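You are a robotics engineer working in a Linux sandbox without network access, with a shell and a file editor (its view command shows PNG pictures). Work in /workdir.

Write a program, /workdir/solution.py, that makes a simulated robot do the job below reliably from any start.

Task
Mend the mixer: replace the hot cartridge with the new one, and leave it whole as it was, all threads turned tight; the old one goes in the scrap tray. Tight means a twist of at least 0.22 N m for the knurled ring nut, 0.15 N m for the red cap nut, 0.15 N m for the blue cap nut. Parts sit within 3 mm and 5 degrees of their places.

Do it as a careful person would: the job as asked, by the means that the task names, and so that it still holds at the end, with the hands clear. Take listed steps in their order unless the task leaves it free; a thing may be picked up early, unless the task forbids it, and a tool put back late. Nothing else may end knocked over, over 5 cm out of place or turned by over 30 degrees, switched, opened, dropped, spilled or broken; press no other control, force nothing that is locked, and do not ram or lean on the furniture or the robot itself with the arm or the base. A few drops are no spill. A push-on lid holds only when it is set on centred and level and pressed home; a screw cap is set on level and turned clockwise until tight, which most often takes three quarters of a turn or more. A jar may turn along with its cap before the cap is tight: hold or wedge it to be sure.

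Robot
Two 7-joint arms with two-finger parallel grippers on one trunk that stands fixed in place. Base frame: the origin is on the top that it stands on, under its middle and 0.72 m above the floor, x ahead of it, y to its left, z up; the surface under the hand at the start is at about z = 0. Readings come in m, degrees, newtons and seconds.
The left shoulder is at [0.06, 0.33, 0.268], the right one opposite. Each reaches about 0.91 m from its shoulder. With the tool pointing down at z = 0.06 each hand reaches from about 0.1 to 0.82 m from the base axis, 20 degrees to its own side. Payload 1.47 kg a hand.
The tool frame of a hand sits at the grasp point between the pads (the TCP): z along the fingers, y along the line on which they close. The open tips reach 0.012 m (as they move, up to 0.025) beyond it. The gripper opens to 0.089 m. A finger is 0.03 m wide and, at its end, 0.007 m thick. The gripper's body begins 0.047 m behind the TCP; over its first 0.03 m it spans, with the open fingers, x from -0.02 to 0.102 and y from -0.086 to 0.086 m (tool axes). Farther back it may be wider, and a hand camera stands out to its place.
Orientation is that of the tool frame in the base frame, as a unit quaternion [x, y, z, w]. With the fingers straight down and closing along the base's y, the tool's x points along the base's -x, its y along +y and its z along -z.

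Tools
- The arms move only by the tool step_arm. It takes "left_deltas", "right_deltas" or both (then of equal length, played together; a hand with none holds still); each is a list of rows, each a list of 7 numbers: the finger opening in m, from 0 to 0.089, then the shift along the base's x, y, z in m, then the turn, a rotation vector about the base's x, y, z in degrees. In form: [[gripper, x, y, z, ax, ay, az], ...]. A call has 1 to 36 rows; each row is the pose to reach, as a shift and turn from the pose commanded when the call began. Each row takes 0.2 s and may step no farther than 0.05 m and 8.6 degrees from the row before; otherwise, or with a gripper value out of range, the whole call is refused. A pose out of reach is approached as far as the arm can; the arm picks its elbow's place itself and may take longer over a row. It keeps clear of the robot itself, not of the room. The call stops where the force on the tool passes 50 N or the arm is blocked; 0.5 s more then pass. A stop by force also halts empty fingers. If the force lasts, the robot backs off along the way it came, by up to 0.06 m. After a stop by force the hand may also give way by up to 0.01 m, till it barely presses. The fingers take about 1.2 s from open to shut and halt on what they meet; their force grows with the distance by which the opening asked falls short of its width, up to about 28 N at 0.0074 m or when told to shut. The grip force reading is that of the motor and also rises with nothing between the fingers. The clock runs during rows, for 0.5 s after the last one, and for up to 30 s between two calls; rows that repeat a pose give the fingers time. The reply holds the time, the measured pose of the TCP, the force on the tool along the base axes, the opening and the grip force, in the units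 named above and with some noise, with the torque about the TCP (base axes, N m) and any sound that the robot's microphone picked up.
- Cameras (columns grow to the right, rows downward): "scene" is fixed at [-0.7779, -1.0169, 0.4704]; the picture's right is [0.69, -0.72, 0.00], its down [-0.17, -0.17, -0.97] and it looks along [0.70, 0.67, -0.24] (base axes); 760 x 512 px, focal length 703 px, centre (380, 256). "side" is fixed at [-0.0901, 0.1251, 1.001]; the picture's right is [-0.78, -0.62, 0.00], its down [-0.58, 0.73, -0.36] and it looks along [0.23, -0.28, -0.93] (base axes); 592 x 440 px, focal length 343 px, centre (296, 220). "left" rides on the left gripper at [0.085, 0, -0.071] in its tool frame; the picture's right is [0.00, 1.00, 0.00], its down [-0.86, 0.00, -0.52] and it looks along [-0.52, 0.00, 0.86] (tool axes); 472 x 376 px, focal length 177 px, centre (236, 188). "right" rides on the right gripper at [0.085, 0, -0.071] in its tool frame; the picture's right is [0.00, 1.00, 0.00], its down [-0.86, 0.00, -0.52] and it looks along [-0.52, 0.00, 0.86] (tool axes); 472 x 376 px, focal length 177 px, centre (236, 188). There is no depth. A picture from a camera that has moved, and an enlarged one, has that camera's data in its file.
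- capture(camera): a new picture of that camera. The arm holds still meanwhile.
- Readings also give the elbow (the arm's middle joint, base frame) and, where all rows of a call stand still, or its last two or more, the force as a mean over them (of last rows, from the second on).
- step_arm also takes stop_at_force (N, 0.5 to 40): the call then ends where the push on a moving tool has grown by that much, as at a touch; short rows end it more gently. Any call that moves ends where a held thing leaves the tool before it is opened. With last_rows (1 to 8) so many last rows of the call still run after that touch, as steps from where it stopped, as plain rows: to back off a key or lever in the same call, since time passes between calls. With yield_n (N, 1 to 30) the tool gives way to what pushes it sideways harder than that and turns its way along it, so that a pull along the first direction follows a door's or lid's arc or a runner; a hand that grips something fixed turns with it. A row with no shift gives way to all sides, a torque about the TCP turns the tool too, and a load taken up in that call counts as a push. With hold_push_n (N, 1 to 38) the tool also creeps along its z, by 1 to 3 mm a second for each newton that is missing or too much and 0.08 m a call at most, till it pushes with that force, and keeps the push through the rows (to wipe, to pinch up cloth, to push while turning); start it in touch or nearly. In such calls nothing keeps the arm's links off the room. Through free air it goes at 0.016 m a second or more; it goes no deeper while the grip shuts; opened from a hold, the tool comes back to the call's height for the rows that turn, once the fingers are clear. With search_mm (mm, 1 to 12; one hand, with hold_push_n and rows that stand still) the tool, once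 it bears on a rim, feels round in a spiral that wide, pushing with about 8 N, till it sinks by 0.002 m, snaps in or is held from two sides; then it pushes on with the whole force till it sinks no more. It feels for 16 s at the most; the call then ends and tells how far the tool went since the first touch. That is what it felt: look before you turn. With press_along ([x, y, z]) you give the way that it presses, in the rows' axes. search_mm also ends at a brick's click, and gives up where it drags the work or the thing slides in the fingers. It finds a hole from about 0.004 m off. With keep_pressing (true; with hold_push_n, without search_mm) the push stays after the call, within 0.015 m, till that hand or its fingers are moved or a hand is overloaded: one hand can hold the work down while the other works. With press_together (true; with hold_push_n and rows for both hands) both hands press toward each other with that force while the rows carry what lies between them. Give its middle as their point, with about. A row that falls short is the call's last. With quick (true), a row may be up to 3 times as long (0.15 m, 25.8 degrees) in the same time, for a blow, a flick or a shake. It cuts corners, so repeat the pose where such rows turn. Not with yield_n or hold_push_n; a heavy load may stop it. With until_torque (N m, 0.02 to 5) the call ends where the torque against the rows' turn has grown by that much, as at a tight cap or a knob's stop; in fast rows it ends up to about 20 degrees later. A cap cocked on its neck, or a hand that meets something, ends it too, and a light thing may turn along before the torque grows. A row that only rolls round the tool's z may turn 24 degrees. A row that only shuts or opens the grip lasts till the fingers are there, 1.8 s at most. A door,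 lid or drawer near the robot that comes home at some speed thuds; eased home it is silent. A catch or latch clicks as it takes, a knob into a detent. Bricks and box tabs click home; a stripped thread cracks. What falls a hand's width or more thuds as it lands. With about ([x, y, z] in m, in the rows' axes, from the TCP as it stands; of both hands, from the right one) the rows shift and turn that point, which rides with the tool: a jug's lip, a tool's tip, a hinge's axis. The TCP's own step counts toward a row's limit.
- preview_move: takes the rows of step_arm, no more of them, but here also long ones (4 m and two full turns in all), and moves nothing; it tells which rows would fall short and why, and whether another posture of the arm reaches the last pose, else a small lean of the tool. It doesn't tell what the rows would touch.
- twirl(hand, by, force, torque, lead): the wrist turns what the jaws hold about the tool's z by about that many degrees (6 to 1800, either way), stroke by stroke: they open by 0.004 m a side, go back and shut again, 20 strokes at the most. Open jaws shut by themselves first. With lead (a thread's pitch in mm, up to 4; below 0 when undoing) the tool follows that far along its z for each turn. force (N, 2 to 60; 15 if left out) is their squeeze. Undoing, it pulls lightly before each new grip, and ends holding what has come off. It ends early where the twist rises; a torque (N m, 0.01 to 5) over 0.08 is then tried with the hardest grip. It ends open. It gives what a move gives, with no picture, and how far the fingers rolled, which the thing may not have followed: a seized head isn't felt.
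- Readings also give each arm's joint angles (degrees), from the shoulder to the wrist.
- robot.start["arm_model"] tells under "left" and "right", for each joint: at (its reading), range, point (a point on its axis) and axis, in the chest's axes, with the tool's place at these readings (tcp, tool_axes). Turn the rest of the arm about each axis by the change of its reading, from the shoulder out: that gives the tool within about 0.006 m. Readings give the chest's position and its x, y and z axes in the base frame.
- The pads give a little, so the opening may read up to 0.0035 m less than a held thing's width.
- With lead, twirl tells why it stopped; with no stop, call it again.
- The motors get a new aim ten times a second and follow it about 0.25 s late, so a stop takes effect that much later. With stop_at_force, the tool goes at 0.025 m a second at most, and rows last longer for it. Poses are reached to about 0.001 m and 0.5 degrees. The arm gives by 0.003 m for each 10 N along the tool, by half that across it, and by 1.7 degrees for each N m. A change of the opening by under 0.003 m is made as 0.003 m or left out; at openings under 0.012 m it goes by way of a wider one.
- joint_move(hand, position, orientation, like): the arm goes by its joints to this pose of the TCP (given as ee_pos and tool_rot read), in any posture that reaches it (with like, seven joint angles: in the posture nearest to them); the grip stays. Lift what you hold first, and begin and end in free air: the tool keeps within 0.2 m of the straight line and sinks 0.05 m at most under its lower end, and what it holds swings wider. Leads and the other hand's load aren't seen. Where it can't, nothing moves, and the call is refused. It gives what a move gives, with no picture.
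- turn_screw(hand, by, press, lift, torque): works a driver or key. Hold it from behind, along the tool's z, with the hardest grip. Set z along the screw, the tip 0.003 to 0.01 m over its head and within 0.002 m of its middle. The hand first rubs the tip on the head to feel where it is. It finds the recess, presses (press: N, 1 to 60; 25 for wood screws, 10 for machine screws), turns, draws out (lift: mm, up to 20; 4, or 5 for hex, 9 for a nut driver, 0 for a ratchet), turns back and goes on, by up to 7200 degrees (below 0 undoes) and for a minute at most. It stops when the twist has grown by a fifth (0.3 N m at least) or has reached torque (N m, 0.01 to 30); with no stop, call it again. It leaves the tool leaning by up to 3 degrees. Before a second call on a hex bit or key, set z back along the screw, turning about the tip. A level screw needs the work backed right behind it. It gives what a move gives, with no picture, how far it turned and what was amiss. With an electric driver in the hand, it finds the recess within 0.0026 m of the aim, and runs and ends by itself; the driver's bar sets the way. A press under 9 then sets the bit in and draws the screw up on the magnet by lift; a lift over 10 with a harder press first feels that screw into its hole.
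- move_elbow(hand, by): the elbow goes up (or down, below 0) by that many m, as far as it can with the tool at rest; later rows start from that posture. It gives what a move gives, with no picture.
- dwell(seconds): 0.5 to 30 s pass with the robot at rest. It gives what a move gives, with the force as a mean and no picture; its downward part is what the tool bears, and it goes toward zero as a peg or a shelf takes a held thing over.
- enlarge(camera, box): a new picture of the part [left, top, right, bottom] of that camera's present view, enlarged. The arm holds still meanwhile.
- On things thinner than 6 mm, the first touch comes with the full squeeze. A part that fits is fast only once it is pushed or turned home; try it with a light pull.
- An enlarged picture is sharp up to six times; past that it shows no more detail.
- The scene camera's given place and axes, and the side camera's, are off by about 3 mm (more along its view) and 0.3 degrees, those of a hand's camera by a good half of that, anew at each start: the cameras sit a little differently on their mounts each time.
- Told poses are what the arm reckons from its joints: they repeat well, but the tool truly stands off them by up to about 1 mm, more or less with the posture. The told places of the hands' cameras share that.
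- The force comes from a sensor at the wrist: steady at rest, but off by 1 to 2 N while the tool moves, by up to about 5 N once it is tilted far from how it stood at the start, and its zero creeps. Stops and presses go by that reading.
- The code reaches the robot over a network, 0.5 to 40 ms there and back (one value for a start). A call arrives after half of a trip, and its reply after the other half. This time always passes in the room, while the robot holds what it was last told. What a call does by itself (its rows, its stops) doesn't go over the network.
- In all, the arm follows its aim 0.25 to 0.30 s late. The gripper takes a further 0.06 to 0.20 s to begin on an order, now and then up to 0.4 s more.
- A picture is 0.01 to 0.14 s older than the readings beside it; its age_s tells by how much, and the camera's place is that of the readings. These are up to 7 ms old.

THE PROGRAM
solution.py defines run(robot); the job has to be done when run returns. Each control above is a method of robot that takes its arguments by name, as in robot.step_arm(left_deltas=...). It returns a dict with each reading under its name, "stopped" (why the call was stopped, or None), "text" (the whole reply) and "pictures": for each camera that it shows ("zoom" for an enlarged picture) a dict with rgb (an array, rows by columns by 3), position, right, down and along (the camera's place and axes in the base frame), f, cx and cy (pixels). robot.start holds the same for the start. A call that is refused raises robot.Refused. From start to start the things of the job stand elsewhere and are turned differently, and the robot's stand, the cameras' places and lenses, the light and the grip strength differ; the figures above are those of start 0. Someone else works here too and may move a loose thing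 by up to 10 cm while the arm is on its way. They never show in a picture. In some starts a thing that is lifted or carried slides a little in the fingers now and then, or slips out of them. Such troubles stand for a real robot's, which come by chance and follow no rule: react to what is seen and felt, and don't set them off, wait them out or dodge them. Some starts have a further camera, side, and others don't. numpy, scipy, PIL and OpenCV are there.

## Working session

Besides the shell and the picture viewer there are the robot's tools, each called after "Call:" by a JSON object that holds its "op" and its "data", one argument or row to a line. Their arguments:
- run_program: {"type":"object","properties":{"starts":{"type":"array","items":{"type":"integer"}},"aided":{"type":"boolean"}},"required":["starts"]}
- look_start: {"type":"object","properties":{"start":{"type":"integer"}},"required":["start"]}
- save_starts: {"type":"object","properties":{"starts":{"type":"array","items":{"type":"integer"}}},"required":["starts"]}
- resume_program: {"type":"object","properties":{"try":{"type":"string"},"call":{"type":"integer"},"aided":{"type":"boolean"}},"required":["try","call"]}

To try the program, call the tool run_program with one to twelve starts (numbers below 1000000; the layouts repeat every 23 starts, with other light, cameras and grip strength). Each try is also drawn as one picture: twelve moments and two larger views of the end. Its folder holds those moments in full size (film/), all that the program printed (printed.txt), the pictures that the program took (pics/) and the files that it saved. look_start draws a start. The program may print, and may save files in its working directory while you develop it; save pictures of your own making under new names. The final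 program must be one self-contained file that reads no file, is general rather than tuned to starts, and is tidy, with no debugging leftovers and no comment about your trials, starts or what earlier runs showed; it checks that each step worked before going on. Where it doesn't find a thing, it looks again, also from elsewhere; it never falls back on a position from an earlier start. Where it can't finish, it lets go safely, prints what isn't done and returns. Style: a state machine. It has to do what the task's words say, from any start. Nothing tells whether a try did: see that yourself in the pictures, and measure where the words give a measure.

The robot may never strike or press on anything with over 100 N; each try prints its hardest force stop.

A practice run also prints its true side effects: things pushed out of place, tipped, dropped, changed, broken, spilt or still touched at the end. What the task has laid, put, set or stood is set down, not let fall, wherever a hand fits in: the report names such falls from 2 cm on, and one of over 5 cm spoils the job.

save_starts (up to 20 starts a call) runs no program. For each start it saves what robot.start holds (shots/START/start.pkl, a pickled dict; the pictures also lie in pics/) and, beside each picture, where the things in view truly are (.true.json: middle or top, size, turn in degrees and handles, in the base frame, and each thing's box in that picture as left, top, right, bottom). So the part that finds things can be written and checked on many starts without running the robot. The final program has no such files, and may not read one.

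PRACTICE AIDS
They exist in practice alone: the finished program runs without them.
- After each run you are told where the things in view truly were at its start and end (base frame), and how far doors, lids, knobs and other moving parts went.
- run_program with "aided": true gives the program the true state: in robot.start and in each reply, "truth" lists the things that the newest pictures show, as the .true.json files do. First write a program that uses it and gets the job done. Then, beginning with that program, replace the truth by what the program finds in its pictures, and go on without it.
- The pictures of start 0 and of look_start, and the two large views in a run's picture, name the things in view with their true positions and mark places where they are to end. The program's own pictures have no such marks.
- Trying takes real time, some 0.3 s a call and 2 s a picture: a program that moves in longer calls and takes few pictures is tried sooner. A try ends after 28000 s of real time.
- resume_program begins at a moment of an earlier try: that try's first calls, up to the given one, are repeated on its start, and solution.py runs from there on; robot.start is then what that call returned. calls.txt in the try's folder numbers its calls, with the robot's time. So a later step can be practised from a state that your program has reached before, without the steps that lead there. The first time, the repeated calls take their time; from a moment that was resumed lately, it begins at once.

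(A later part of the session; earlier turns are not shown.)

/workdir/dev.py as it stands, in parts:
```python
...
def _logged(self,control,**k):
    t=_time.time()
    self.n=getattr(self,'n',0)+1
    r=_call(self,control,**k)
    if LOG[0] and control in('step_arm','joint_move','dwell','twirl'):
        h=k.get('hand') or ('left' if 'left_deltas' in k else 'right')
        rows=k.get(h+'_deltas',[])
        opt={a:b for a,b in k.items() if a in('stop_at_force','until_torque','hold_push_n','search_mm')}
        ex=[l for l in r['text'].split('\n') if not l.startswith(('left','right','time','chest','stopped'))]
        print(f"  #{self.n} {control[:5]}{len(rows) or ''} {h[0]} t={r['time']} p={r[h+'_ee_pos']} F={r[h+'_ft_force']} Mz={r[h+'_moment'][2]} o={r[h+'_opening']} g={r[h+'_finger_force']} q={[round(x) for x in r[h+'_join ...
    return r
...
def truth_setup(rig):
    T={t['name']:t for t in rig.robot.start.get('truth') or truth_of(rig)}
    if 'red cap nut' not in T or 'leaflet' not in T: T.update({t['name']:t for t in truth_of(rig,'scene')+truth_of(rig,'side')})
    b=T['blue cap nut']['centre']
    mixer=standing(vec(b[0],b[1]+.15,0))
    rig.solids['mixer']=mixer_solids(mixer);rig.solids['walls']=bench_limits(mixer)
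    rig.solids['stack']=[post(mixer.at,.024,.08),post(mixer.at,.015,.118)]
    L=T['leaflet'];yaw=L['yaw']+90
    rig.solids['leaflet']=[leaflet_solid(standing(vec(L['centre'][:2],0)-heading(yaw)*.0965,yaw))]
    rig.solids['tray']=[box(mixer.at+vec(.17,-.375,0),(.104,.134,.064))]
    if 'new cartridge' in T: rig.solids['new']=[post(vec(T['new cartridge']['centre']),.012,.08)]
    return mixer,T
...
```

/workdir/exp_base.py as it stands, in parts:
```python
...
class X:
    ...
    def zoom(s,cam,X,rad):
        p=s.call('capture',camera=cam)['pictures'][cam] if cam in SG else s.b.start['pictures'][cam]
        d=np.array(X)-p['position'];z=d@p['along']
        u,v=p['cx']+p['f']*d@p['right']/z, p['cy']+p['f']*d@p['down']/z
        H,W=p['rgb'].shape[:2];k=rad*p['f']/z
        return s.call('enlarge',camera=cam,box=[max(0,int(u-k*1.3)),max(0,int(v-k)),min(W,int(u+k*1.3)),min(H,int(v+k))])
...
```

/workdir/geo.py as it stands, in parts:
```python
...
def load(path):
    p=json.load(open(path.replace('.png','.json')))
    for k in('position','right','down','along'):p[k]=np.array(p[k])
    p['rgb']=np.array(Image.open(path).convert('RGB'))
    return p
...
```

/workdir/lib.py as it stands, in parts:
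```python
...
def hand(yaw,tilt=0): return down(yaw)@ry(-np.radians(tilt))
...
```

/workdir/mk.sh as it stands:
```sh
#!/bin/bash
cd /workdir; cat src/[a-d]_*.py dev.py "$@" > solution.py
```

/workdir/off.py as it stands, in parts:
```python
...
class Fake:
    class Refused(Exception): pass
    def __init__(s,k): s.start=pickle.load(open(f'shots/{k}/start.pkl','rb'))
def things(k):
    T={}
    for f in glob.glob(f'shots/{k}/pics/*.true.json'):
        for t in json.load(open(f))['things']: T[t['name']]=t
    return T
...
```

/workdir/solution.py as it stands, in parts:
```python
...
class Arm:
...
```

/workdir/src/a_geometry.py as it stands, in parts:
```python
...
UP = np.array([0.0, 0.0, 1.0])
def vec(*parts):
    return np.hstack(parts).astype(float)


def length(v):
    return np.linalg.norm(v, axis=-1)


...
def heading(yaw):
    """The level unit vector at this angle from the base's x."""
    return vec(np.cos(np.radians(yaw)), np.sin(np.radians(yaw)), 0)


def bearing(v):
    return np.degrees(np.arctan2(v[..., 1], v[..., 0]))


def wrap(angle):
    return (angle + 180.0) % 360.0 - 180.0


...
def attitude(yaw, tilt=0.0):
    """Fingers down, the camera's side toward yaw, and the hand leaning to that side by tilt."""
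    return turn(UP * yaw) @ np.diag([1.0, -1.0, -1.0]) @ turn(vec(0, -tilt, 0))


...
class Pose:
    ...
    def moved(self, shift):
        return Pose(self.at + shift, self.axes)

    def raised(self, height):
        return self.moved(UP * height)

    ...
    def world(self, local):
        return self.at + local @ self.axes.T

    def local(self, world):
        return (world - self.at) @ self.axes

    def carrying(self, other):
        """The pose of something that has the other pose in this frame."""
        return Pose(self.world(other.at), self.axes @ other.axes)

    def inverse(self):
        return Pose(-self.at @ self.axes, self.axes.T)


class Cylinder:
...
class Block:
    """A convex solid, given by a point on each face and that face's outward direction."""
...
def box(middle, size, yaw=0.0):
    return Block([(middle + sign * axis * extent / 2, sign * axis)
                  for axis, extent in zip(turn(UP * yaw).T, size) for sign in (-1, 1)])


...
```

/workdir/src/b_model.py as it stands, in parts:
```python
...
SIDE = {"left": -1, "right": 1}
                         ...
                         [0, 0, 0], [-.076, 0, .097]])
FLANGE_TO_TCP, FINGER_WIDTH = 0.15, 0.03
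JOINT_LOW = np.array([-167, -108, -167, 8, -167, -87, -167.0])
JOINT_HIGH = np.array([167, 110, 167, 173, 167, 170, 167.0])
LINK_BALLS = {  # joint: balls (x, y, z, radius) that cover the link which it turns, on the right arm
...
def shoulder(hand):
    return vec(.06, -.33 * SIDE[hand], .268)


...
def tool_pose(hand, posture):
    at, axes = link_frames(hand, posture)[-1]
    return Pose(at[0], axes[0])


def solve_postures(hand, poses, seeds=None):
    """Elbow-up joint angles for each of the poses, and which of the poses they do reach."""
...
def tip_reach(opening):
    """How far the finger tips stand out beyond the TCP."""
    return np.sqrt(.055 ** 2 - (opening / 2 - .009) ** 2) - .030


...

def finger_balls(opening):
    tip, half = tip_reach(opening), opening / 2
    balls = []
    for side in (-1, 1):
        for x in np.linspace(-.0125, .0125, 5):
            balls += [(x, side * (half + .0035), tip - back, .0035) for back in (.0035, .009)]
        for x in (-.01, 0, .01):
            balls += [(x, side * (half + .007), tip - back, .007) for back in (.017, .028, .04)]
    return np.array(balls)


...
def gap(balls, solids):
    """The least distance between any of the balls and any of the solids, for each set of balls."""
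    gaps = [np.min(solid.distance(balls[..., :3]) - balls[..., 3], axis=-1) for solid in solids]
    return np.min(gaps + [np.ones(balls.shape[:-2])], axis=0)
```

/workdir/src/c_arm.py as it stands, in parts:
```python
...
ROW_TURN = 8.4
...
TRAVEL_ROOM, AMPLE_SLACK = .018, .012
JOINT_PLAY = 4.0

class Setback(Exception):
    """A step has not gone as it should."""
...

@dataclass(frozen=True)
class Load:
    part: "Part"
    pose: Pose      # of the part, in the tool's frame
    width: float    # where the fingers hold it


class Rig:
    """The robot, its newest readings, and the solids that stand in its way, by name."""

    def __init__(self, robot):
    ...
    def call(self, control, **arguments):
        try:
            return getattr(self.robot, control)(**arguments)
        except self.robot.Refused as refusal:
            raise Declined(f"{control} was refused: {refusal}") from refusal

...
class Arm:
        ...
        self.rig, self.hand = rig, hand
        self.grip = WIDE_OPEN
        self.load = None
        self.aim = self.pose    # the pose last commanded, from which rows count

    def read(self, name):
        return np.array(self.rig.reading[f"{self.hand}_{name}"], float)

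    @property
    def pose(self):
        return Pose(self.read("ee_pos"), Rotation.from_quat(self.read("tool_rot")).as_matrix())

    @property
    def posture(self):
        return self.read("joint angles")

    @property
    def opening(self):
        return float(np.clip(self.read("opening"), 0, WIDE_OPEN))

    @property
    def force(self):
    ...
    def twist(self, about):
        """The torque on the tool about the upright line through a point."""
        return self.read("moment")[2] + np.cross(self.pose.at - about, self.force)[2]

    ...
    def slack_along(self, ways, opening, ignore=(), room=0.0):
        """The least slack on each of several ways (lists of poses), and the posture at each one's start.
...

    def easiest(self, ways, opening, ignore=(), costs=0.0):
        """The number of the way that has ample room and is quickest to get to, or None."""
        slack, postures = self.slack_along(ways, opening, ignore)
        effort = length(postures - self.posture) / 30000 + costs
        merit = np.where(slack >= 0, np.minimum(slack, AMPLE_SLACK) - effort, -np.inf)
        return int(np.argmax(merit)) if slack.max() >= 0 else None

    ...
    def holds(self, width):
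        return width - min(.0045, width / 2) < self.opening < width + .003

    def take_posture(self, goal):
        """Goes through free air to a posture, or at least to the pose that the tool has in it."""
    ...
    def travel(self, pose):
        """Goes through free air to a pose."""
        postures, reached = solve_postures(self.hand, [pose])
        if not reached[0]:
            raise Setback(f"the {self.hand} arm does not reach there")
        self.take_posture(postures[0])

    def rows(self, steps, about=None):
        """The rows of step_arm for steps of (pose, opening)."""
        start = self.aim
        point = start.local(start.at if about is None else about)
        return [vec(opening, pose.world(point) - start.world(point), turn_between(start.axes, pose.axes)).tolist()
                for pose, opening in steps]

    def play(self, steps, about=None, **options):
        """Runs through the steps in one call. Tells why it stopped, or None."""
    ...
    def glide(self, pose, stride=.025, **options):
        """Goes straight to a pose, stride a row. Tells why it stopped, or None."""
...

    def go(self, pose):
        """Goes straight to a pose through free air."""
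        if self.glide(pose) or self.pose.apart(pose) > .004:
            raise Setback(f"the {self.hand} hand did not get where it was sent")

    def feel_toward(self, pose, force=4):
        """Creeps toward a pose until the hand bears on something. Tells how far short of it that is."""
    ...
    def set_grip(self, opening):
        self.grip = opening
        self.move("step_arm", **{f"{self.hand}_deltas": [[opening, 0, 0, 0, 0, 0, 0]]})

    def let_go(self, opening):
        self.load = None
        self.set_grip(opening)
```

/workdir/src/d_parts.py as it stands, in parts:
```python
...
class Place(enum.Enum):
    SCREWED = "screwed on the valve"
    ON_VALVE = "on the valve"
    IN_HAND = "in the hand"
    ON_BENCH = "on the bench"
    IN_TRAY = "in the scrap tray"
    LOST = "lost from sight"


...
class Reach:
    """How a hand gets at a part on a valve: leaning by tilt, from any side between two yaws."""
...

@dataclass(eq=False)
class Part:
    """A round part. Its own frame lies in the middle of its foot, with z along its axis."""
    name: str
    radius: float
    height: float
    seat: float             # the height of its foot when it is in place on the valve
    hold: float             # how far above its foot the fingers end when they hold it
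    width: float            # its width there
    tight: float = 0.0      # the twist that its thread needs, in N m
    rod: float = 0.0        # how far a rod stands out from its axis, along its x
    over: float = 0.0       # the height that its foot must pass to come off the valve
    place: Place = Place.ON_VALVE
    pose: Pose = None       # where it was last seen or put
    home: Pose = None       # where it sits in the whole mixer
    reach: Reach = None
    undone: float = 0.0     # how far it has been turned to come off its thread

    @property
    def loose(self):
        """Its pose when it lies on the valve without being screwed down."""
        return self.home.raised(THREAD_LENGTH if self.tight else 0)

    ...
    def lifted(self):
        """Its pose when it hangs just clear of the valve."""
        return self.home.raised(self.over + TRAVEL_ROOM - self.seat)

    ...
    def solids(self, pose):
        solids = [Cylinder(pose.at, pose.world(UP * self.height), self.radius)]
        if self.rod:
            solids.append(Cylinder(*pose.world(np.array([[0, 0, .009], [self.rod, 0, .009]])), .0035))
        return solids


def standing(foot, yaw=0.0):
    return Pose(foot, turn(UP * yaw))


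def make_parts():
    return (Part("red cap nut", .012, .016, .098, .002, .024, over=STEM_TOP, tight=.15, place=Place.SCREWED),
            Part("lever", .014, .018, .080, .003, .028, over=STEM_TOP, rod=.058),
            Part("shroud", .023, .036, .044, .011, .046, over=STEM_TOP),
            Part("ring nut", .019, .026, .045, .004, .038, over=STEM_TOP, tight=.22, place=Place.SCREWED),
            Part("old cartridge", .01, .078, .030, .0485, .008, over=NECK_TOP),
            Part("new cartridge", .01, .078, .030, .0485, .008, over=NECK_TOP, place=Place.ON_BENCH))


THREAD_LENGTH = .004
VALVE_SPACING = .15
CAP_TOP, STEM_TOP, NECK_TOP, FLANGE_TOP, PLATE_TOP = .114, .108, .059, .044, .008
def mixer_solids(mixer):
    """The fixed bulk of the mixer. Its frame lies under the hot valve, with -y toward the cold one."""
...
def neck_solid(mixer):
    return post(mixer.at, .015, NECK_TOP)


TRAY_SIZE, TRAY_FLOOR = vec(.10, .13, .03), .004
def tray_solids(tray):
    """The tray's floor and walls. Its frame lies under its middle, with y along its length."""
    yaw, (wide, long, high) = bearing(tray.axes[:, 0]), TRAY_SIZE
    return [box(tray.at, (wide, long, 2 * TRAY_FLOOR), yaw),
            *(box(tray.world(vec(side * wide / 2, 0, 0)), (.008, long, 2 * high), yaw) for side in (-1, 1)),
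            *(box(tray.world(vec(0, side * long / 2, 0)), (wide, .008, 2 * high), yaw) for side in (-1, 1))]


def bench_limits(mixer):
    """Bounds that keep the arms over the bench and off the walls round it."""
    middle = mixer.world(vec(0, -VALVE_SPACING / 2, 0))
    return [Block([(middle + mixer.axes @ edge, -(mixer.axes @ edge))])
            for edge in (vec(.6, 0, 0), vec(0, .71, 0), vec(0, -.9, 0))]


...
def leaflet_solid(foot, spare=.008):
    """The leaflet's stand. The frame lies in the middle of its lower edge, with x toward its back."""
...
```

```bash
cd /workdir && sed -i 's/JOINT_PLAY = 4.0/JOINT_PLAY = 1.0/' src/c_arm.py && cat > src/g_mender.py <<'E'
# ---------------------------------------------------------------------------- the state machine

SAFE_HEIGHT = .40
STOWED = (vec(-160, 25, 0, 70, 0, 85), vec(-20, -30, 0, 110, 0, 100))
HOVER = .05
ELBOW_ROOM = .075       # kept free round a part that is set aside
MOST_TURNS, MOST_SETBACKS = 7, 8


class State(enum.Enum):
    SURVEY = enum.auto()
    NEXT_JOB = enum.auto()
    UNSCREW = enum.auto()
    LIFT_OFF = enum.auto()
    SET_DOWN = enum.auto()
    SCRAP = enum.auto()
    PICK_UP = enum.auto()
    FIT = enum.auto()
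    TIGHTEN = enum.auto()
    SEARCH = enum.auto()
    RECOVER = enum.auto()
    WITHDRAW = enum.auto()
    DONE = enum.auto()


class Goal(enum.Enum):
    READY = "stand ready"
    ASIDE = "take off"
    SCRAPPED = "scrap"
    FITTED = "fit"


class Mender:
    """Works through a list of jobs. Each state is the method of that name and tells the next state."""

    def __init__(self, robot):
        self.rig = Rig(robot)
        self.eyes = Eyes(self.rig)
        self.parts = cap, lever, shroud, ring_nut, old, new = make_parts()
        self.jobs = [(Goal.READY, new), *((Goal.ASIDE, part) for part in (cap, lever, shroud, ring_nut)),
                     (Goal.SCRAPPED, old), *((Goal.FITTED, part) for part in (new, ring_nut, shroud, lever, cap))]
        self.worker = self.arm = self.rig.arms["right"]    # the arm for the valves, and the one now at work
        self.mixer = self.tray = None
        self.setbacks = 0

    def run(self):
        state = State.SURVEY
        while state is not State.DONE:
            try:
                state = getattr(self, state.name.lower())()
            except Setback as setback:
                print(f"{state.name}: {setback}")
                self.setbacks += 1
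                state = State.DONE if state is State.WITHDRAW else State.RECOVER
        for goal, part in self.jobs:
            print(f"Not done: {goal.value} the {part.name}, which is {part.place.value}.")
        if not self.jobs:
            print("The mixer is mended.")

    @property
    def goal(self):
        return self.jobs[0][0]

    @property
    def part(self):
        return self.jobs[0][1]

    def note(self, part, place, pose=None):
        """Keeps track of where a part is, and of the room that it takes up there."""
        part.place, part.pose = place, pose or part.pose
        self.rig.solids[part.name] = [] if place in (Place.IN_HAND, Place.LOST) else part.solids(part.pose)

    def job_done(self):
        self.jobs.pop(0)
        self.setbacks = 0
        return State.NEXT_JOB

    # States

    def survey(self):
        for arm in self.rig.arms.values():
            arm.go(Pose(vec(arm.aim.at[:2], SAFE_HEIGHT), arm.aim.axes))
        self.rig.solids["unseen"] = [Block([(UP * .3, UP), (vec(.15, 0, 0), vec(-1, 0, 0))])]
        for arm in self.rig.arms.values():
            arm.travel(Pose(vec(.25, -.25 * SIDE[arm.hand], SAFE_HEIGHT), attitude(0)))
        self.mixer, self.tray, leaflet, clutter = self.eyes.survey()
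        del self.rig.solids["unseen"]
        self.rig.solids.update(mixer=mixer_solids(self.mixer), neck=[neck_solid(self.mixer)], clutter=clutter,
                               walls=bench_limits(self.mixer), tray=tray_solids(self.tray),
                               leaflet=[leaflet_solid(leaflet)])
        middle = self.mixer.world(vec(0, -VALVE_SPACING / 2, 0))
        self.worker = max(self.rig.arms.values(), key=lambda arm: length(shoulder(arm.hand) - middle))
        *stack, new = self.parts
        for part in self.parts:
            part.home = self.mixer.carrying(standing(UP * part.seat, 180 if part.rod else 0))
        for part in stack:
            self.note(part, part.place, part.home)
        sighting = self.eyes.spot(new)
        self.note(new, Place.ON_BENCH if sighting else Place.LOST, sighting or standing(vec(.25, middle[1], 0)))
        self.engage(self.worker)
        for part in self.parts:
            part.reach = self.plan_reach(part)
        return State.NEXT_JOB

    def next_job(self):
        if not self.jobs:
            return State.WITHDRAW
        goal, part = self.jobs[0]
        if part.place is Place.LOST:
            return State.SEARCH
        if part.place is Place.ON_BENCH:
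            settled = goal is Goal.ASIDE or goal is Goal.READY and self.stands_ready(part)
            return self.job_done() if settled else State.PICK_UP
        if part.place is Place.IN_HAND:
            return State.SCRAP if goal is Goal.SCRAPPED else State.SET_DOWN
        if part.place is Place.IN_TRAY:
            return self.job_done()
        if goal is Goal.FITTED:
            return State.TIGHTEN if part.tight else State.LIFT_OFF
        return State.UNSCREW if part.place is Place.SCREWED else State.LIFT_OFF

    def unscrew(self):
        part, reach = self.part, self.part.reach
        self.come_to_valve(part)
        if not part.undone:
            self.feel_axis(part)
        if part.undone > 360 * MOST_TURNS:
            raise Setback(f"the {part.name} does not come off its thread")
        for _ in range(int(np.ceil(200 / (reach.high - reach.low)))):
            self.regrip(part, reach.low)
            self.turn(part, reach.high)
            part.undone += reach.high - reach.low
        return State.LIFT_OFF

    def lift_off(self):
        part, arm = self.part, self.worker
        self.come_to_valve(part)
        self.regrip(part, part.reach.middle, part.loose)
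        start = arm.aim
        if part.place is Place.SCREWED and arm.glide(start.raised(.006), .002, stop_at_force=6):
            arm.let_go(part.ease)
            return State.UNSCREW
        arm.load = Load(part, start.inverse().carrying(part.loose), part.width)
        self.note(part, Place.IN_HAND)
        arm.go(start.raised(.016), .002)
        arm.go(start.moved(part.lifted.at - part.loose.at), .008)
        return State.NEXT_JOB

    def set_down(self):
        part, arm = self.part, self.arm
        spot = self.plan_spot(part)
        self.put(spot)
        self.note(part, Place.ON_BENCH, spot)
        self.back_off(part)
        self.look_at(part)
        return State.NEXT_JOB

    def scrap(self):
        part, arm = self.part, self.arm
        self.go_and_view(self.tray.at, .3)
        self.tray = self.eyes.tray(arm, self.tray)
        self.rig.solids["tray"] = tray_solids(self.tray)
        leans = [(yaw, lean) for lean in (75, 60, 45, 0) for yaw in range(0, 360, 15)]
        side = arm.load.pose.inverse().axes[:, 0] * (1, 1, 0)
        beds = [laid(part, self.tray.world(UP * TRAY_FLOOR), side, yaw, lean) for yaw, lean in leans]
        best = arm.easiest([self.way_down(arm, bed) for bed in beds], part.ease,
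                           costs=np.array([(75 - lean) / 3000 for _, lean in leans]))
        if best is None:
            return State.SET_DOWN
        self.put(beds[best])
        self.note(part, Place.IN_TRAY, beds[best])
        arm.go(arm.aim.raised(HOVER + TRAY_SIZE[2]))
        self.look_at(part)
        return State.NEXT_JOB

    def pick_up(self):
        part = self.part
        finisher = self.finisher()
        for arm in (finisher, finisher.other):
            self.engage(arm)
            if self.plan_pick(part):
                break
        else:
            raise Setback(f"neither hand gets at the {part.name}")
        for _ in range(3):
            self.look_at(part)
            pick = self.plan_pick(part)
            if not pick:
                return State.NEXT_JOB
            arm.set_grip(part.gape)
            arm.travel(part.pose.carrying(pick.grip).moved(pick.back))
            believed = part.pose
            self.sight(part)
            if length(part.pose.at - believed.at) < .005:
                break
        pose = part.pose.carrying(pick.grip)
        arm.go(pose.moved(pick.back))
        if arm.feel_toward(pose, force=5) > .003:
            raise Setback(f"the fingers met something on their way to the {part.name}")
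        arm.set_grip(0)
        if not arm.holds(part.width):
            raise Setback(f"the fingers did not close on the {part.name}")
        arm.load = Load(part, pick.grip.inverse(), part.width)
        self.note(part, Place.IN_HAND)
        arm.go(pose.moved(pick.back), .01)
        return State.FIT if self.goal is Goal.FITTED and pick.fit_for_valve else State.NEXT_JOB

    def fit(self):
        part, arm = self.part, self.worker
        grip = part.grip(part.reach.middle, part.reach.tilt)
        arm.load = Load(part, grip.inverse(), part.width)
        seated = part.loose.carrying(grip)
        arm.travel(part.lifted.carrying(grip))
        for _ in range(4):
            if arm.feel_toward(seated.raised(-.003)) < .003 + part.leeway:
                break
            arm.play([(arm.aim, 0)] * 2, hold_push_n=8, search_mm=5, press_along=(-UP).tolist())
            seated = Pose(vec(arm.pose.at[:2], seated.at[2]), seated.axes)
        else:
            arm.go(Pose(vec(arm.aim.at[:2], part.lifted.carrying(grip).at[2]), arm.aim.axes), .008)
            raise Setback(f"the {part.name} does not go onto its seat")
        if not part.tight:
            arm.play([(arm.aim, 0)] * 8, hold_push_n=part.push, press_along=(-UP).tolist())
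        arm.let_go(part.ease)
        self.note(part, Place.ON_VALVE, part.home)
        if part.tight:
            return State.TIGHTEN
        self.back_off(part)
        return self.job_done()

    def tighten(self):
        part, arm = self.part, self.worker
        self.come_to_valve(part)
        turned = self.screw_home(part)
        if turned < .5 * part.undone:
            raise Setback(f"the {part.name} has jammed on its thread")
        self.note(part, Place.SCREWED)
        self.back_off(part)
        return self.job_done()

    def search(self):
        part = self.part
        for arm in (self.arm, self.arm.other):
            self.engage(arm)
            for shift in [np.zeros(3)] + [heading(yaw) * .15 for yaw in (0, 90, 270, 180)]:
                try:
                    self.go_and_view(vec(part.pose.at[:2], 0) + shift, .35)
                except Setback:
                    continue
                sighting = self.eyes.spot(part, arm)
                if sighting:
                    self.note(part, self.place_of(sighting), sighting)
                    return State.NEXT_JOB
        self.setbacks = MOST_SETBACKS
        raise Setback(f"the {part.name} is nowhere to be seen")

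    def recover(self):
        arm = self.arm
        if self.setbacks > MOST_SETBACKS:
            return State.WITHDRAW
        if self.mixer is None:
            return State.SURVEY
        if arm.load and not arm.holds(arm.load.width):
            part, last = arm.load.part, arm.pose.carrying(arm.load.pose)
            on_stem = length((last.at - part.home.at)[:2]) < .006
            arm.let_go(part.gape)
            self.note(part, Place.ON_VALVE if on_stem else Place.LOST, part.home if on_stem else last)
        elif not arm.load:
            arm.set_grip(max(arm.grip, self.part.gape))
        self.rise(arm)
        return State.NEXT_JOB

    def withdraw(self):
        arm = self.arm
        if arm.load:
            part = arm.load.part
            spot = self.plan_spot(part)
            self.put(spot)
            self.note(part, Place.ON_BENCH, spot)
        self.rise(arm)
        arm.travel(Pose(vec(.25, -.33 * SIDE[arm.hand], SAFE_HEIGHT), attitude(0)))
        return State.DONE

    # Choosing arms, grips and places

    def engage(self, arm):
        """Sets an arm to work, with the other one out of its way."""
        self.arm, idle = arm, arm.other
        if all(np.abs(idle.posture[:6] - posture).max() > 15 for posture in STOWED):
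            postures = [vec(posture, np.clip(idle.posture[6], -120, 120)) for posture in STOWED]
            idle.take_posture(postures[np.argmax(idle.slack(np.array(postures), idle.opening) > 0)])

    def finisher(self):
        """The arm that takes the part to where the job wants it."""
        if self.goal is not Goal.SCRAPPED:
            return self.worker
        return min(self.rig.arms.values(), key=lambda arm: length(shoulder(arm.hand) - self.tray.at))

    def place_of(self, pose):
        inside = np.all(np.abs(self.tray.local(pose.at))[:2] < TRAY_SIZE[:2] / 2)
        return Place.IN_TRAY if inside and self.goal is Goal.SCRAPPED else Place.ON_BENCH

    def plan_reach(self, part):
        """The widest swing that the hand has round a part on a valve, at the least tilt that will do."""
        yaws = np.arange(0, 360, 5.0)
        wanted = 100 if part.tight else 15
        self.rig.solids["rod"] = part.solids(part.home)[1:]
        reaches = []
        for tilt in (0, 6, 12, 18, 21, 24):
            ways = [[pose.carrying(part.grip(yaw, tilt)) for pose in (part.home, part.lifted)] for yaw in yaws]
            slack, _ = self.worker.slack_along(ways, part.ease, ignore=[part.name for part in self.parts])
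            blocked = np.flatnonzero(np.tile(slack < .0015, 2))
            widest = np.argmax(np.diff(blocked))
            low, high = 5.0 * (blocked[widest] + 1), 5.0 * (blocked[widest + 1] - 1)
            surplus = max(0, high - low - wanted) / 2
            if high >= low:
                reaches.append(Reach(tilt, low + surplus, high - surplus))
        del self.rig.solids["rod"]
        best = max(reaches, key=lambda reach: reach.high - reach.low - reach.tilt * .6, default=None)
        if best is None or part.tight and best.high - best.low < 20:
            raise Setback(f"the hand has no room at the {part.name}")
        return best

    def plan_pick(self, part, arm=None, pose=None, only_for_valve=False):
        """How to take a part from the bench: if that can be, with the grip that it needs at the valve."""
        arm, pose = arm or self.arm, pose or part.pose
        yaws = np.arange(0, 360, 10.0)
        choices = []
        if arm is self.worker and pose.axes[2, 2] > .95:
            choices.append((True, [(yaw, part.reach.tilt) for yaw in ([part.reach.middle] if part.rod else yaws)]))
        if not only_for_valve and pose.axes[2, 2] > .95:
            choices.append((False, [(yaw, tilt) for yaw in yaws for tilt in (0, 20, 40)]))
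        elif not only_for_valve:
            upward = bearing(pose.axes[2])
            choices.append((False, [(upward + lean, tilt) for lean in (0, -12, 12) for tilt in range(30, 61, 6)]))
        for fit_for_valve, angles in choices:
            grips = [part.grip(yaw, tilt) for yaw, tilt in angles]
            picks = [Pick(grip, back, fit_for_valve) for grip in grips
                     for back in (UP * HOVER, pose.carrying(grip).axes[:, 2] * -HOVER)]
            ways = [[pose.carrying(pick.grip).moved(pick.back * share) for share in (1, .5, 0)] for pick in picks]
            costs = np.array([tilt / 10000 for _, tilt in angles]).repeat(2)
            best = arm.easiest(ways, part.gape, costs=costs)
            if best is not None:
                return picks[best]
        return None

    def stands_ready(self, part):
        """Whether a part stands out of the way of the work, and where the working hand can take it."""
        return (length((part.pose.at - self.mixer.at)[:2]) > .2
                and self.plan_pick(part, self.worker, only_for_valve=True) is not None)

    def way_down(self, arm, pose):
        """The poses of the tool that lower the held part to a pose."""
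        tool = pose.carrying(arm.load.pose.inverse())
        return [tool.raised(HOVER), tool.raised(HOVER / 2), tool]

    def plan_spot(self, part):
        """A free place on the bench to stand the held part on, from which it can be taken again."""
        spots = self.eyes.bare_spots()
        balls = np.column_stack([spots + UP * .01, np.full(len(spots), ELBOW_ROOM)])[:, None, :]
        things = [solid for name, solids in self.rig.solids.items() if name != "table" for solid in solids]
        spots = spots[(gap(balls, things) > 0) & (length(spots - self.mixer.at) > .22)]
        finisher = self.finisher()
        for spot in spots[np.argsort(length(spots - self.mixer.at))][::2]:
            poses = [standing(spot, yaw) for yaw in range(0, 360, 15)]
            best = self.arm.easiest([self.way_down(self.arm, pose) for pose in poses], part.gape)
            if best is not None and self.plan_pick(part, finisher, poses[best], finisher is self.worker):
                return poses[best]
        raise Setback(f"there is no free place for the {part.name}")

    # Looking

    def go_and_view(self, point, distance):
        """Brings the hand's camera over a point, as nearly straight over it as there is room for."""
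        angles = [(yaw, slant) for slant in (0, 25, 50) for yaw in range(0, 360, 20)]
        poses = [view_pose(point, yaw, slant, distance) for yaw, slant in angles]
        best = self.arm.easiest([[pose] for pose in poses], self.arm.opening, room=TRAVEL_ROOM,
                                costs=np.array([slant / 2000 for _, slant in angles]))
        if best is None:
            raise Setback("the camera does not get there")
        self.arm.travel(poses[best])

    def look_at(self, part):
        self.go_and_view(part.pose.world(UP * part.height / 2), .2)
        self.sight(part)

    def sight(self, part):
        """Makes sure, from where the hand is, just how a part stands."""
        sighting = self.eyes.locate(part, self.arm)
        self.note(part, self.place_of(sighting) if sighting else Place.LOST, sighting)
        if not sighting:
            raise Setback(f"the {part.name} is not where it was")

    # Handling

    def put(self, pose):
        """Lowers the held part to a pose until the bench bears it, and lets go."""
        arm, part = self.arm, self.arm.load.part
        hover, _, down = self.way_down(arm, pose)
        arm.travel(hover)
        arm.go(down.raised(.02))
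        if arm.feel_toward(down.raised(-.008)) > .008 + .02:
            raise Setback(f"something is in the way of the {part.name}")
        arm.let_go(part.gape)

    def back_off(self, part):
        """Takes the open fingers straight up, clear of a part."""
        top = self.over_valve(part) if part.place is not Place.ON_BENCH else self.arm.aim.at[2] + HOVER
        self.arm.go(Pose(vec(self.arm.aim.at[:2], top), self.arm.aim.axes))

    def over_valve(self, part):
        return part.lifted.carrying(part.grip(0, part.reach.tilt)).at[2]

    def rise(self, arm):
        """Takes a hand that is low among things straight up, as far as there is room for it."""
        for _ in range(8):
            here, above = ([[arm.aim.raised(height)]] for height in (0, .015))
            if arm.slack_along(here, arm.opening, room=TRAVEL_ROOM)[0][0] >= 0:
                return
            if arm.slack_along(above, arm.opening, ignore=[part.name for part in self.parts])[0][0] < -.004:
                return
            arm.glide(above[0][0], .008)

    def come_to_valve(self, part):
        """Brings the open fingers down round a part on a valve, unless they are there."""
        self.engage(self.worker)
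        arm, grip = self.worker, part.grip(part.reach.middle, part.reach.tilt)
        if length(part.home.local(arm.aim.world(UP * tip_reach(part.width))) - UP * part.hold) < .016:
            return
        arm.set_grip(part.ease + .004)
        arm.travel(part.lifted.carrying(grip))
        if arm.feel_toward(part.loose.carrying(grip), force=5) > .003:
            raise Setback(f"the fingers met something on their way to the {part.name}")

    def arc(self, part, yaw, pose):
        """The tool's poses on the way round a part on a valve, from where the hand is to a yaw."""
        now = bearing(part.home.axes.T @ self.worker.aim.axes[:, 1]) + 90
        now = part.reach.middle + wrap(now - part.reach.middle)
        count = max(1, int(np.ceil(abs(yaw - now) / (ROW_TURN - .4))))
        return [pose.carrying(part.grip(y, part.reach.tilt)) for y in np.linspace(now, yaw, count + 1)[1:]]

    def regrip(self, part, yaw, pose=None):
        """Opens the fingers, goes round a part on a valve and takes hold of it again."""
        arm, opening = self.worker, max(self.worker.grip, part.ease)
        arc = self.arc(part, yaw, pose or part.home)
        steps = [(pose, opening) for pose in [arm.aim] + arc + arc[-1:]] + [(arc[-1], 0)]
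        if arm.play(steps, about=part.home.at + UP * part.hold) or not arm.holds(part.width):
            raise Setback(f"the fingers did not close on the {part.name}")

    def turn(self, part, yaw, **options):
        """Turns the part that the fingers hold on a valve. Tells why it stopped, or None."""
        arc = self.arc(part, yaw, part.home)
        return self.worker.play([(pose, 0) for pose in arc + arc[-1:]], about=part.home.at + UP * part.hold,
                                **options)

    def feel_axis(self, part):
        """Finds the valve's axis: from whatever side the fingers grip a nut, it lies midway between them."""
        arm = self.worker
        for _ in range(2):
            normals, offsets = [], []
            for yaw in (part.reach.high, part.reach.low):
                self.regrip(part, yaw)
                normals.append(arm.pose.axes[:2, 1])
                offsets.append((arm.pose.world(UP * tip_reach(part.width)) - part.home.at) @ arm.pose.axes[:, 1])
            shift = vec(np.linalg.solve(normals, offsets), 0)
            for other in self.parts:
                if other is part or other.seat < part.seat and length(other.home.at[:2] - part.home.at[:2]) < .01:
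                    other.home = other.home.moved(shift)

    def screw_home(self, part):
        """Turns a nut clockwise until it bears well over the twist it needs. Tells how far that was."""
        arm, reach = self.worker, part.reach
        enough, turned = part.tight * 1.3 + .05, 0.0
        while turned < part.undone + 540:
            self.regrip(part, reach.high)
            rest = arm.twist(part.home.at)
            stopped = self.turn(part, reach.low, until_torque=part.tight)
            turned += reach.high - reach.low
            if stopped:
                self.regrip(part, reach.high)
                rest = arm.twist(part.home.at)
                for yaw in np.arange(reach.high - 4, reach.low, -3):
                    self.turn(part, yaw)
                    if arm.twist(part.home.at) - rest >= enough:
                        arm.let_go(part.ease)
                        return turned
        raise Setback(f"the {part.name} does not come tight")


def run(robot):
    Mender(robot).run()
E
python3 - <<'E'
s=open('/workdir/src/d_parts.py').read()
s=s.replace('''    over: float = 0.0       # the height that its foot must pass to come off the valve
''','''    over: float = 0.0       # the height that its foot must pass to come off the valve
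    push: float = 8.0       # the force that seats it
    leeway: float = .008    # stopped higher than this over its seat, it has caught on an edge
''')
s=s.replace('''    @property
    def upright(self):
        return self.pose.axes[2, 2] > .95

''','''    @property
    def ease(self):
        """The opening with which they just clear it where they hold it."""
        return self.width + .009

''')
s=s.replace('''@dataclass(eq=False)
class Part:''','''@dataclass(frozen=True)
class Pick:
    """How a hand takes a part from the bench."""
    grip: Pose              # of the tool, in the part's frame
    back: np.ndarray        # the way back from it
    fit_for_valve: bool


@dataclass(eq=False)
class Part:''')
s=s.replace('''def make_parts():''','''def laid(part, floor, side, yaw, lean):
    """A part that leans over a point on a floor, with its top toward yaw and one side of it up."""
    axes = turn(UP * yaw) @ turn(vec(0, lean, 0)) @ turn(UP * (180 - bearing(side)))
    foot = floor - heading(yaw) * part.height * .6 * np.sin(np.radians(lean))
    return Pose(foot + UP * part.radius * np.sin(np.radians(lean)), axes)


def make_parts():''')
s=s.replace("tight=.15, place","tight=.15, leeway=.003, place")
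s=s.replace("over=NECK_TOP, place=Place.ON_BENCH","over=NECK_TOP, push=30, leeway=.016, place=Place.ON_BENCH")
s=s.replace('''        solids = [Cylinder(pose.at, pose.world(UP * self.height), self.radius)]
        if self.rod:''','''        body = self.height if self.width == 2 * self.radius else CARTRIDGE_BODY
        solids = [Cylinder(pose.at, pose.world(UP * body), self.radius),
                  Cylinder(pose.at, pose.world(UP * self.height), self.width / 2)]
        if self.rod:''')
s=s.replace("THREAD_LENGTH = .004","THREAD_LENGTH, CARTRIDGE_BODY = .004, .037")
open('/workdir/src/d_parts.py','w').write(s)
s=open('/workdir/src/g_mender.py').read()
s=s.replace("part.solids(part.home)[1:]","part.solids(part.home)[2:]")
open('/workdir/src/g_mender.py','w').write(s)
s=open('/workdir/src/c_arm.py').read()
s=s.replace("def easiest(self, ways, opening, ignore=(), costs=0.0):","def easiest(self, ways, opening, room=0.0, costs=0.0):")
s=s.replace("slack, postures = self.slack_along(ways, opening, ignore)\n        effort","slack, postures = self.slack_along(ways, opening, room=room)\n        effort")
s=s.replace('''    def go(self, pose):
        """Goes straight to a pose through free air."""
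        if self.glide(pose) or''','''    def go(self, pose, stride=.025):
        """Goes straight to a pose, with nothing expected in the way."""
        if self.glide(pose, stride) or''')
open('/workdir/src/c_arm.py','w').write(s)
s=open('/workdir/src/b_model.py').read()
s=s.replace('''def finger_balls''','''def view_pose(point, yaw, slant, distance):
    """A pose from which the hand's camera sees a point from the side of yaw, slant off the upright."""
    axes = attitude(yaw, max(0, slant - 30))
    camera = point + distance * (heading(yaw) * np.sin(np.radians(slant)) + UP * np.cos(np.radians(slant)))
    return Pose(camera - axes @ CAMERA_MOUNT, axes)


def finger_balls''')
s=s.replace("FLANGE_TO_TCP, FINGER_WIDTH = 0.15, 0.03\n","FLANGE_TO_TCP, FINGER_WIDTH = 0.15, 0.03\nCAMERA_MOUNT = vec(.085, 0, -.071)\n")
open('/workdir/src/b_model.py','w').write(s)
E
cat runs/022_start2/calls.txt | tail -5; python3 - <<'E'
import pickle
s=pickle.load(open('/workdir/shots/9/start.pkl','rb'));print(s.keys())
import json,glob
for f in glob.glob('/workdir/shots/9/pics/*.true.json'):
    for t in json.load(open(f))['things']:
        if 'cartr' in t['name']: print(f,t)
E
```

```text
180 327.2 s capture
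181 328.6 s step_arm
182 328.6 s capture
183 330.0 s step_arm
184 330.0 s capture
dict_keys(['stopped', 'text', 'time', 'left_ee_pos', 'left_tool_rot', 'left_ft_force', 'left_moment', 'left_opening', 'left_finger_force', 'left_joint angles', 'left_elbow', 'right_ee_pos', 'right_tool_rot', 'right_ft_force', 'right_moment', 'right_opening', 'right_finger_force', 'right_joint angles', 'right_elbow', 'chest position', 'chest axes', 'pictures', 'arm_model'])
/workdir/shots/9/pics/000_side.true.json {'name': 'new cartridge', 'centre': [0.178, 0.217, 0.01], 'size': [0.02, 0.02, 0.078], 'yaw': -10.0, 'tilt': 90, 'foot_top_z': [-0.002, 0.022], 'box': [208, 204, 235, 214]}
/workdir/shots/9/pics/000_scene.true.json {'name': 'new cartridge', 'centre': [0.178, 0.217, 0.01], 'size': [0.02, 0.02, 0.078], 'yaw': -10.0, 'tilt': 90, 'foot_top_z': [-0.002, 0.022], 'box': [366, 284, 383, 309]}
/workdir/shots/9/pics/000_right.true.json {'name': 'new cartridge', 'centre': [0.178, 0.217, 0.01], 'size': [0.02, 0.02, 0.078], 'yaw': -10.0, 'tilt': 90, 'foot_top_z': [-0.002, 0.022]}
/workdir/shots/9/pics/000_left.true.json {'name': 'new cartridge', 'centre': [0.178, 0.217, 0.01], 'size': [0.02, 0.02, 0.078], 'yaw': -10.0, 'tilt': 90, 'foot_top_z': [-0.002, 0.022], 'box': [6, 0, 58, 7]}
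```

```bash
cd /workdir && python3 - <<'E'
import json,glob
for k in (18,19,1,16):
  for f in glob.glob(f'/workdir/shots/{k}/pics/*side.true.json')+glob.glob(f'/workdir/shots/{k}/pics/*scene.true.json'):
    for t in json.load(open(f))['things']:
        if 'cartr' in t['name']: print(k,t)
E
cat > eyes_true.py <<'E'
import json as _json
NAMES={'red cap nut':'red cap nut','lever':'tap lever','shroud':'chrome shroud','ring nut':'knurled ring nut','old cartridge':'hot cartridge','new cartridge':'new cartridge'}
def pose_from_truth(t,part):
    c=vec(t['centre']);R=turn(UP*t['yaw'])@turn(vec(-t['tilt'],0,0))
    if t['tilt']<30: R=turn(UP*t['yaw'])
    R=R@turn(UP*-90)
    return Pose(c-R@vec(.022 if part.rod else 0,0,part.height/2),R)
def pick_truth(truth,part,cold):
    c=[t for t in truth if t['name']==NAMES[part.name] and not(part.name in('lever','shroud') and length(vec(t['centre'])[:2]-cold[:2])<.03)]
    return c[0] if c else None
class Eyes:
    def __init__(s,rig): s.rig=rig;s.seen=[];s.dice=np.random.default_rng(1);s.cold=None
    def shot(s,cam,tag,zoom=None):
        r=s.rig.call('capture',camera=cam);n=getattr(s.rig,'n',0)
        rec=dict(n=n,cam=cam,tag=tag,truth=r['truth'],opening=s.rig.reading.get(cam+'_opening'))
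        if zoom is not None:
            p=r['pictures'][cam];d=zoom[0]-p['position'];z=d@p['along']
            u,v=p['cx']+p['f']*d@p['right']/z, p['cy']+p['f']*d@p['down']/z
            H,W=p['rgb'].shape[:2];k=zoom[1]*p['f']/z
            b=[max(0,int(u-k*1.255)),max(0,int(v-k)),min(W,int(u+k*1.255)),min(H,int(v+k))]
            if b[2]-b[0]>8 and b[3]-b[1]>8: s.rig.call('enlarge',camera=cam,box=b);rec['zoom']=n+1
        open('looks.jsonl','a').write(_json.dumps(rec)+'\n')
        return r['truth']
    def survey(s):
        s.seen=list(s.rig.robot.start['truth'])+s.shot('left','survey')+s.shot('right','survey')+s.shot('scene','survey')
        T={t['name']:t for t in s.seen}
        s.cold=vec(T['blue cap nut']['centre'])
        s.mixer=standing(vec(s.cold[0],s.cold[1]+.15,0)+vec(s.dice.normal(0,.001,2),0))
        L=T['leaflet'];yaw=L['yaw']+90;Y=T['scrap tray']
        return s.mixer,standing(vec(Y['centre'][:2],0),Y['yaw']+90),standing(vec(L['centre'][:2],0)-heading(yaw)*.0965,yaw),[box(s.mixer.at+vec(.17,.225,0),(.05,.155,.024))]
    def spot(s,part,arm=None):
        t=pick_truth(s.shot(arm.hand,'spot '+part.name) if arm else s.seen[::-1],part,s.cold)
        return t and pose_from_truth(t,part)
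    def locate(s,part,arm):
        t=pick_truth(s.shot(arm.hand,'locate '+part.name,(part.pose.world(UP*part.height/2),.055)),part,s.cold)
        if not t: return None
        p=pose_from_truth(t,part);print('   sees',part.name,t['centre'],t['yaw'],t['tilt'],'off',((p.at-part.pose.at)*1000).round(1))
        return p.moved(vec(s.dice.normal(0,NOISE[0],2),0))
    def tray(s,arm,old):
        Y=[t for t in s.shot(arm.hand,'tray') if t['name']=='scrap tray'][0]
        return standing(vec(Y['centre'][:2],0),Y['yaw']+90)
    def bare_spots(s):
        g=np.array([(x,y,0) for x in np.arange(.06,.56,.02) for y in np.arange(-.6,.6,.02)])
        return g+vec(0,s.cold[1]+.075,0)
NOISE=[.0007]
E
cat > sim.py <<'E'
"""Kinematic stand-in to test the planning on all layouts."""
import pickle,json,glob,time,sys,os
import numpy as np;np.set_printoptions(precision=3,suppress=True,linewidth=200)
for f in sorted(glob.glob('src/[a-d]_*.py'))+['eyes_true.py','src/g_mender.py']: exec(compile(open(f).read(),f,'exec'))
def things(k):
    T={}
    for f in glob.glob(f'shots/{k}/pics/*.true.json'):
        for t in json.load(open(f))['things']: T[t['name']]=t
    return T
class Kin:
    class Refused(Exception): pass
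    def __init__(s,k):
        s.start=pickle.load(open(f'shots/{k}/start.pkl','rb'));s.r=dict(s.start);s.T=things(k);s.start['truth']=list(s.T.values());s.m=None;s.worst=(1,'')
    def put(s,h,q):
        p=tool_pose(h,q);s.r=dict(s.r);s.r.update({h+'_ee_pos':p.at,h+'_tool_rot':Rotation.from_matrix(p.axes).as_quat(),h+'_joint angles':q,'stopped':None})
    def joint_move(s,hand,position,orientation,like): s.put(hand,np.array(like));s.moves=getattr(s,'moves',0)+1;return s.r
    def step_arm(s,about=None,**k):
        h='left' if 'left_deltas' in k else 'right';rows=k[h+'_deltas'];a=s.m.rig.arms[h];p=a.aim
        assert len(rows)<=36
        ab=p.at+(0 if about is None else np.array(about));q=np.array(s.r[h+'_joint angles'],float)
        for r in rows[::3]+rows[-1:]:
            g=p.turned(np.array(r[4:]),ab).moved(np.array(r[1:4]));Q,ok=solve_postures(h,[g],q);q=Q[0]
            if not ok[0]: print('   UNREACHED',g.at)
        s.put(h,q);s.r[h+'_opening']=rows[-1][0] or s.m.part.width
        if 'until_torque' in k: s.r['stopped']='torque'
        return s.r
    def capture(s,camera): return dict(truth=s.start['truth'])
Eyes.shot=lambda s,*a:s.rig.robot.start['truth']
Eyes.locate=lambda s,part,arm:part.pose
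Mender.screw_home=lambda s,p:2000
_put=Mender.put
def put(s,pose): print(f' {s.part.name}>{s.arm.hand[0]}({pose.at[0]:.2f},{pose.at[1]:.2f})'+('' if pose.axes[2,2]>.99 else f'lean{np.degrees(np.arccos(pose.axes[2,2])):.0f}'),end='');_put(s,pose)
Mender.put=put
for k in map(int,sys.argv[1:]):
    R=Kin(k)
    if 'blue cap nut' not in R.T: c=R.T['scrap tray']['centre'];R.start['truth'].append(dict(name='blue cap nut',centre=[.065,c[1]+.225,.106]))
    m=R.m=Mender(R);t=time.time();print('==',k,end='');m.run()
    if '-r' in os.environ.get('V',''): print([(p.name,p.reach) for p in m.parts])
    print('   time',round(time.time()-t),'moves',R.moves,flush=True)
E
V=-r timeout 500 python3 sim.py 2 0
```

```text
18 {'name': 'new cartridge', 'centre': [0.172, 0.378, 0.01], 'size': [0.02, 0.02, 0.078], 'yaw': -88.0, 'tilt': 90, 'foot_top_z': [-0.004, 0.024], 'box': [272, 233, 289, 244]}
18 {'name': 'new cartridge', 'centre': [0.172, 0.378, 0.01], 'size': [0.02, 0.02, 0.078], 'yaw': -88.0, 'tilt': 90, 'foot_top_z': [-0.004, 0.024], 'box': [384, 227, 424, 239]}
19 {'name': 'new cartridge', 'centre': [0.174, 0.416, 0.01], 'size': [0.02, 0.02, 0.078], 'yaw': 90.0, 'tilt': 90, 'foot_top_z': [-0.004, 0.024], 'box': [211, 118, 236, 137]}
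19 {'name': 'new cartridge', 'centre': [0.174, 0.416, 0.01], 'size': [0.02, 0.02, 0.078], 'yaw': 90.0, 'tilt': 90, 'foot_top_z': [-0.004, 0.024]}
1 {'name': 'new cartridge', 'centre': [0.082, -0.02, 0.047], 'size': [0.02, 0.02, 0.078], 'yaw': 99.0, 'tilt': 0, 'foot_top_z': [0.008, 0.086], 'box': [183, 262, 195, 278]}
1 {'name': 'new cartridge', 'centre': [0.082, -0.02, 0.047], 'size': [0.02, 0.02, 0.078], 'yaw': 99.0, 'tilt': 0, 'foot_top_z': [0.008, 0.086]}
16 {'name': 'new cartridge', 'centre': [0.256, 0.426, 0.045], 'size': [0.02, 0.02, 0.078], 'yaw': -5.0, 'tilt': 0, 'foot_top_z': [0.006, 0.084], 'box': [275, 121, 283, 141]}
16 {'name': 'new cartridge', 'centre': [0.256, 0.426, 0.045], 'size': [0.02, 0.02, 0.078], 'yaw': -5.0, 'tilt': 0, 'foot_top_z': [0.006, 0.084], 'box': [479, 215, 491, 256]}
== 2 new cartridge>r(0.10,-0.09) red cap nut>r(0.06,-0.19) lever>r(0.38,-0.13) shroud>r(0.48,-0.13) ring nut>r(0.38,-0.23) old cartridge>r(0.26,-0.18)lean60The mixer is mended.
[('red cap nut', Reach(tilt=24, low=np.float64(280.0), high=np.float64(340.0))), ('lever', Reach(tilt=18, low=np.float64(135.0), high=np.float64(150.0))), ('shroud', Reach(tilt=18, low=np.float64(290.0), high=np.float64(305.0))), ('ring nut', Reach(tilt=18, low=np.float64(280.0), high=np.float64(330.0))), ('old cartridge', Reach(tilt=18, low=np.float64(297.5), high=np.float64(312.5))), ('new cartridge', Reach(tilt=18, low=np.float64(297.5), high=np.float64(312.5)))]
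   time 33 moves 69
== 0 new cartridge>l(0.34,0.21) red cap nut>l(0.32,0.33) lever>l(0.44,0.21) shroud>l(0.42,0.31) ring nut>l(0.28,0.41) old cartridge>l(0.25,-0.49)lean60The mixer is mended.
[('red cap nut', Reach(tilt=0, low=np.float64(255.0), high=np.float64(355.0))), ('lever', Reach(tilt=0, low=np.float64(172.5), high=np.float64(187.5))), ('shroud', Reach(tilt=0, low=np.float64(280.0), high=np.float64(295.0))), ('ring nut', Reach(tilt=12, low=np.float64(240.0), high=np.float64(330.0))), ('old cartridge', Reach(tilt=0, low=np.float64(300.0), high=np.float64(315.0))), ('new cartridge', Reach(tilt=0, low=np.float64(300.0), high=np.float64(315.0)))]
   time 23 moves 67
```

```bash
cd /workdir && sed -i 's/np.arange(.06,.56,.02)/np.arange(.16,.56,.02)/' eyes_true.py && python3 - <<'E'
s=open('/workdir/eyes_true.py').read()
s=s.replace("    if t['tilt']<30: R=turn(UP*t['yaw'])\n","    if t['tilt']<30: R=turn(UP*t['yaw'])\n    elif R[0,2]>.9 and c[1]>.3: R=turn(UP*180)@R\n")
open('/workdir/eyes_true.py','w').write(s)
E
cat > dev2.py <<'E'
import time as _time
np.set_printoptions(precision=4,suppress=True,linewidth=200)
_call=Rig.call
def _logged(self,control,**k):
    self.n=getattr(self,'n',0)+1
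    try: r=_call(self,control,**k)
    except Declined as e:
        print(f'  #{self.n} DECLINED',str(e)[:150]);raise
    if control in('step_arm','joint_move','dwell'):
        h=k.get('hand') or ('left' if 'left_deltas' in k else 'right')
        rows=k.get(h+'_deltas',[])
        opt={a[:6]:b for a,b in k.items() if a in('stop_at_force','until_torque','hold_push_n','search_mm')}
        ex=[l[:200] for l in r['text'].split('\n') if not l.startswith(('left','right','time','chest','stopped','truth'))]
        print(f"  #{self.n} {control[:5]}{len(rows) or ''} {h[0]} t={r['time']} p={r[h+'_ee_pos']} F={r[h+'_ft_force']} Mz={r[h+'_moment'][2]} o={r[h+'_opening']} g={r[h+'_finger_force']} q={[round(x) for x in r[h+'_joint angles']]} {opt or ''} {r['stopped'] or ''} {ex or ''}")
    return r
Rig.call=_logged
def _wrap(name):
    f=getattr(Mender,name)
    def g(self):
        print(f"@ {name} {self.part.name if self.jobs else ''} call {getattr(self.rig,'n',0)} t={self.rig.reading['time']} cpu={_time.process_time():.0f}")
        return f(self)
    setattr(Mender,name,g)
for _s in State:
    if _s.name not in('DONE','NEXT_JOB'): _wrap(_s.name.lower())
E
cat > dev_true.py <<'E'
def _tell(self,part,tag,believed):
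    t=pick_truth(self.eyes.shot(self.arm.hand,tag+' '+part.name,(believed.world(UP*part.height/2),.055)),part,self.eyes.cold)
    if t:
        p=pose_from_truth(t,part);d=p.world(UP*part.height/2)-believed.world(UP*part.height/2)
        print(f"   T {tag} {part.name} {t['centre']} yaw {t['yaw']} tilt {t['tilt']} off(mm) {(d*1000).round(1)} tool {(d@self.arm.pose.axes*1000).round(1)}")
    else: print('   T',tag,part.name,'unseen')
_travel=Arm.travel
def _tr(self,pose):
    _travel(self,pose)
    if self.load: _tell(M[0],self.load.part,'held',self.pose.carrying(self.load.pose))
Arm.travel=_tr
_back=Mender.back_off
def _bo(self,part):
    _back(self,part)
    if part.place is not Place.ON_BENCH: _tell(self,part,'fitted',part.home)
Mender.back_off=_bo
_axis=Mender.feel_axis
def _fa(self,part):
    _axis(self,part);print('   axis',part.home.at,part.reach)
Mender.feel_axis=_fa
_twist=Arm.twist
def _tw(self,about):
    t=_twist(self,about);print('   twist',round(t,3));return t
Arm.twist=_tw
M=[None]
def run(robot):
    M[0]=Mender(robot);M[0].run()
E
cat > mk.sh <<'E'
#!/bin/bash
# mk.sh true|eyes|final [extra files]
cd /workdir; m=$1; shift
case $m in
 true) cat src/[a-d]_*.py eyes_true.py src/g_mender.py dev2.py dev_true.py "$@";;
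 eyes) cat src/[a-g]_*.py dev2.py "$@";;
 final) cat src/[a-g]_*.py;;
esac > solution.py
E
./mk.sh true
```

```text
(no output)
```

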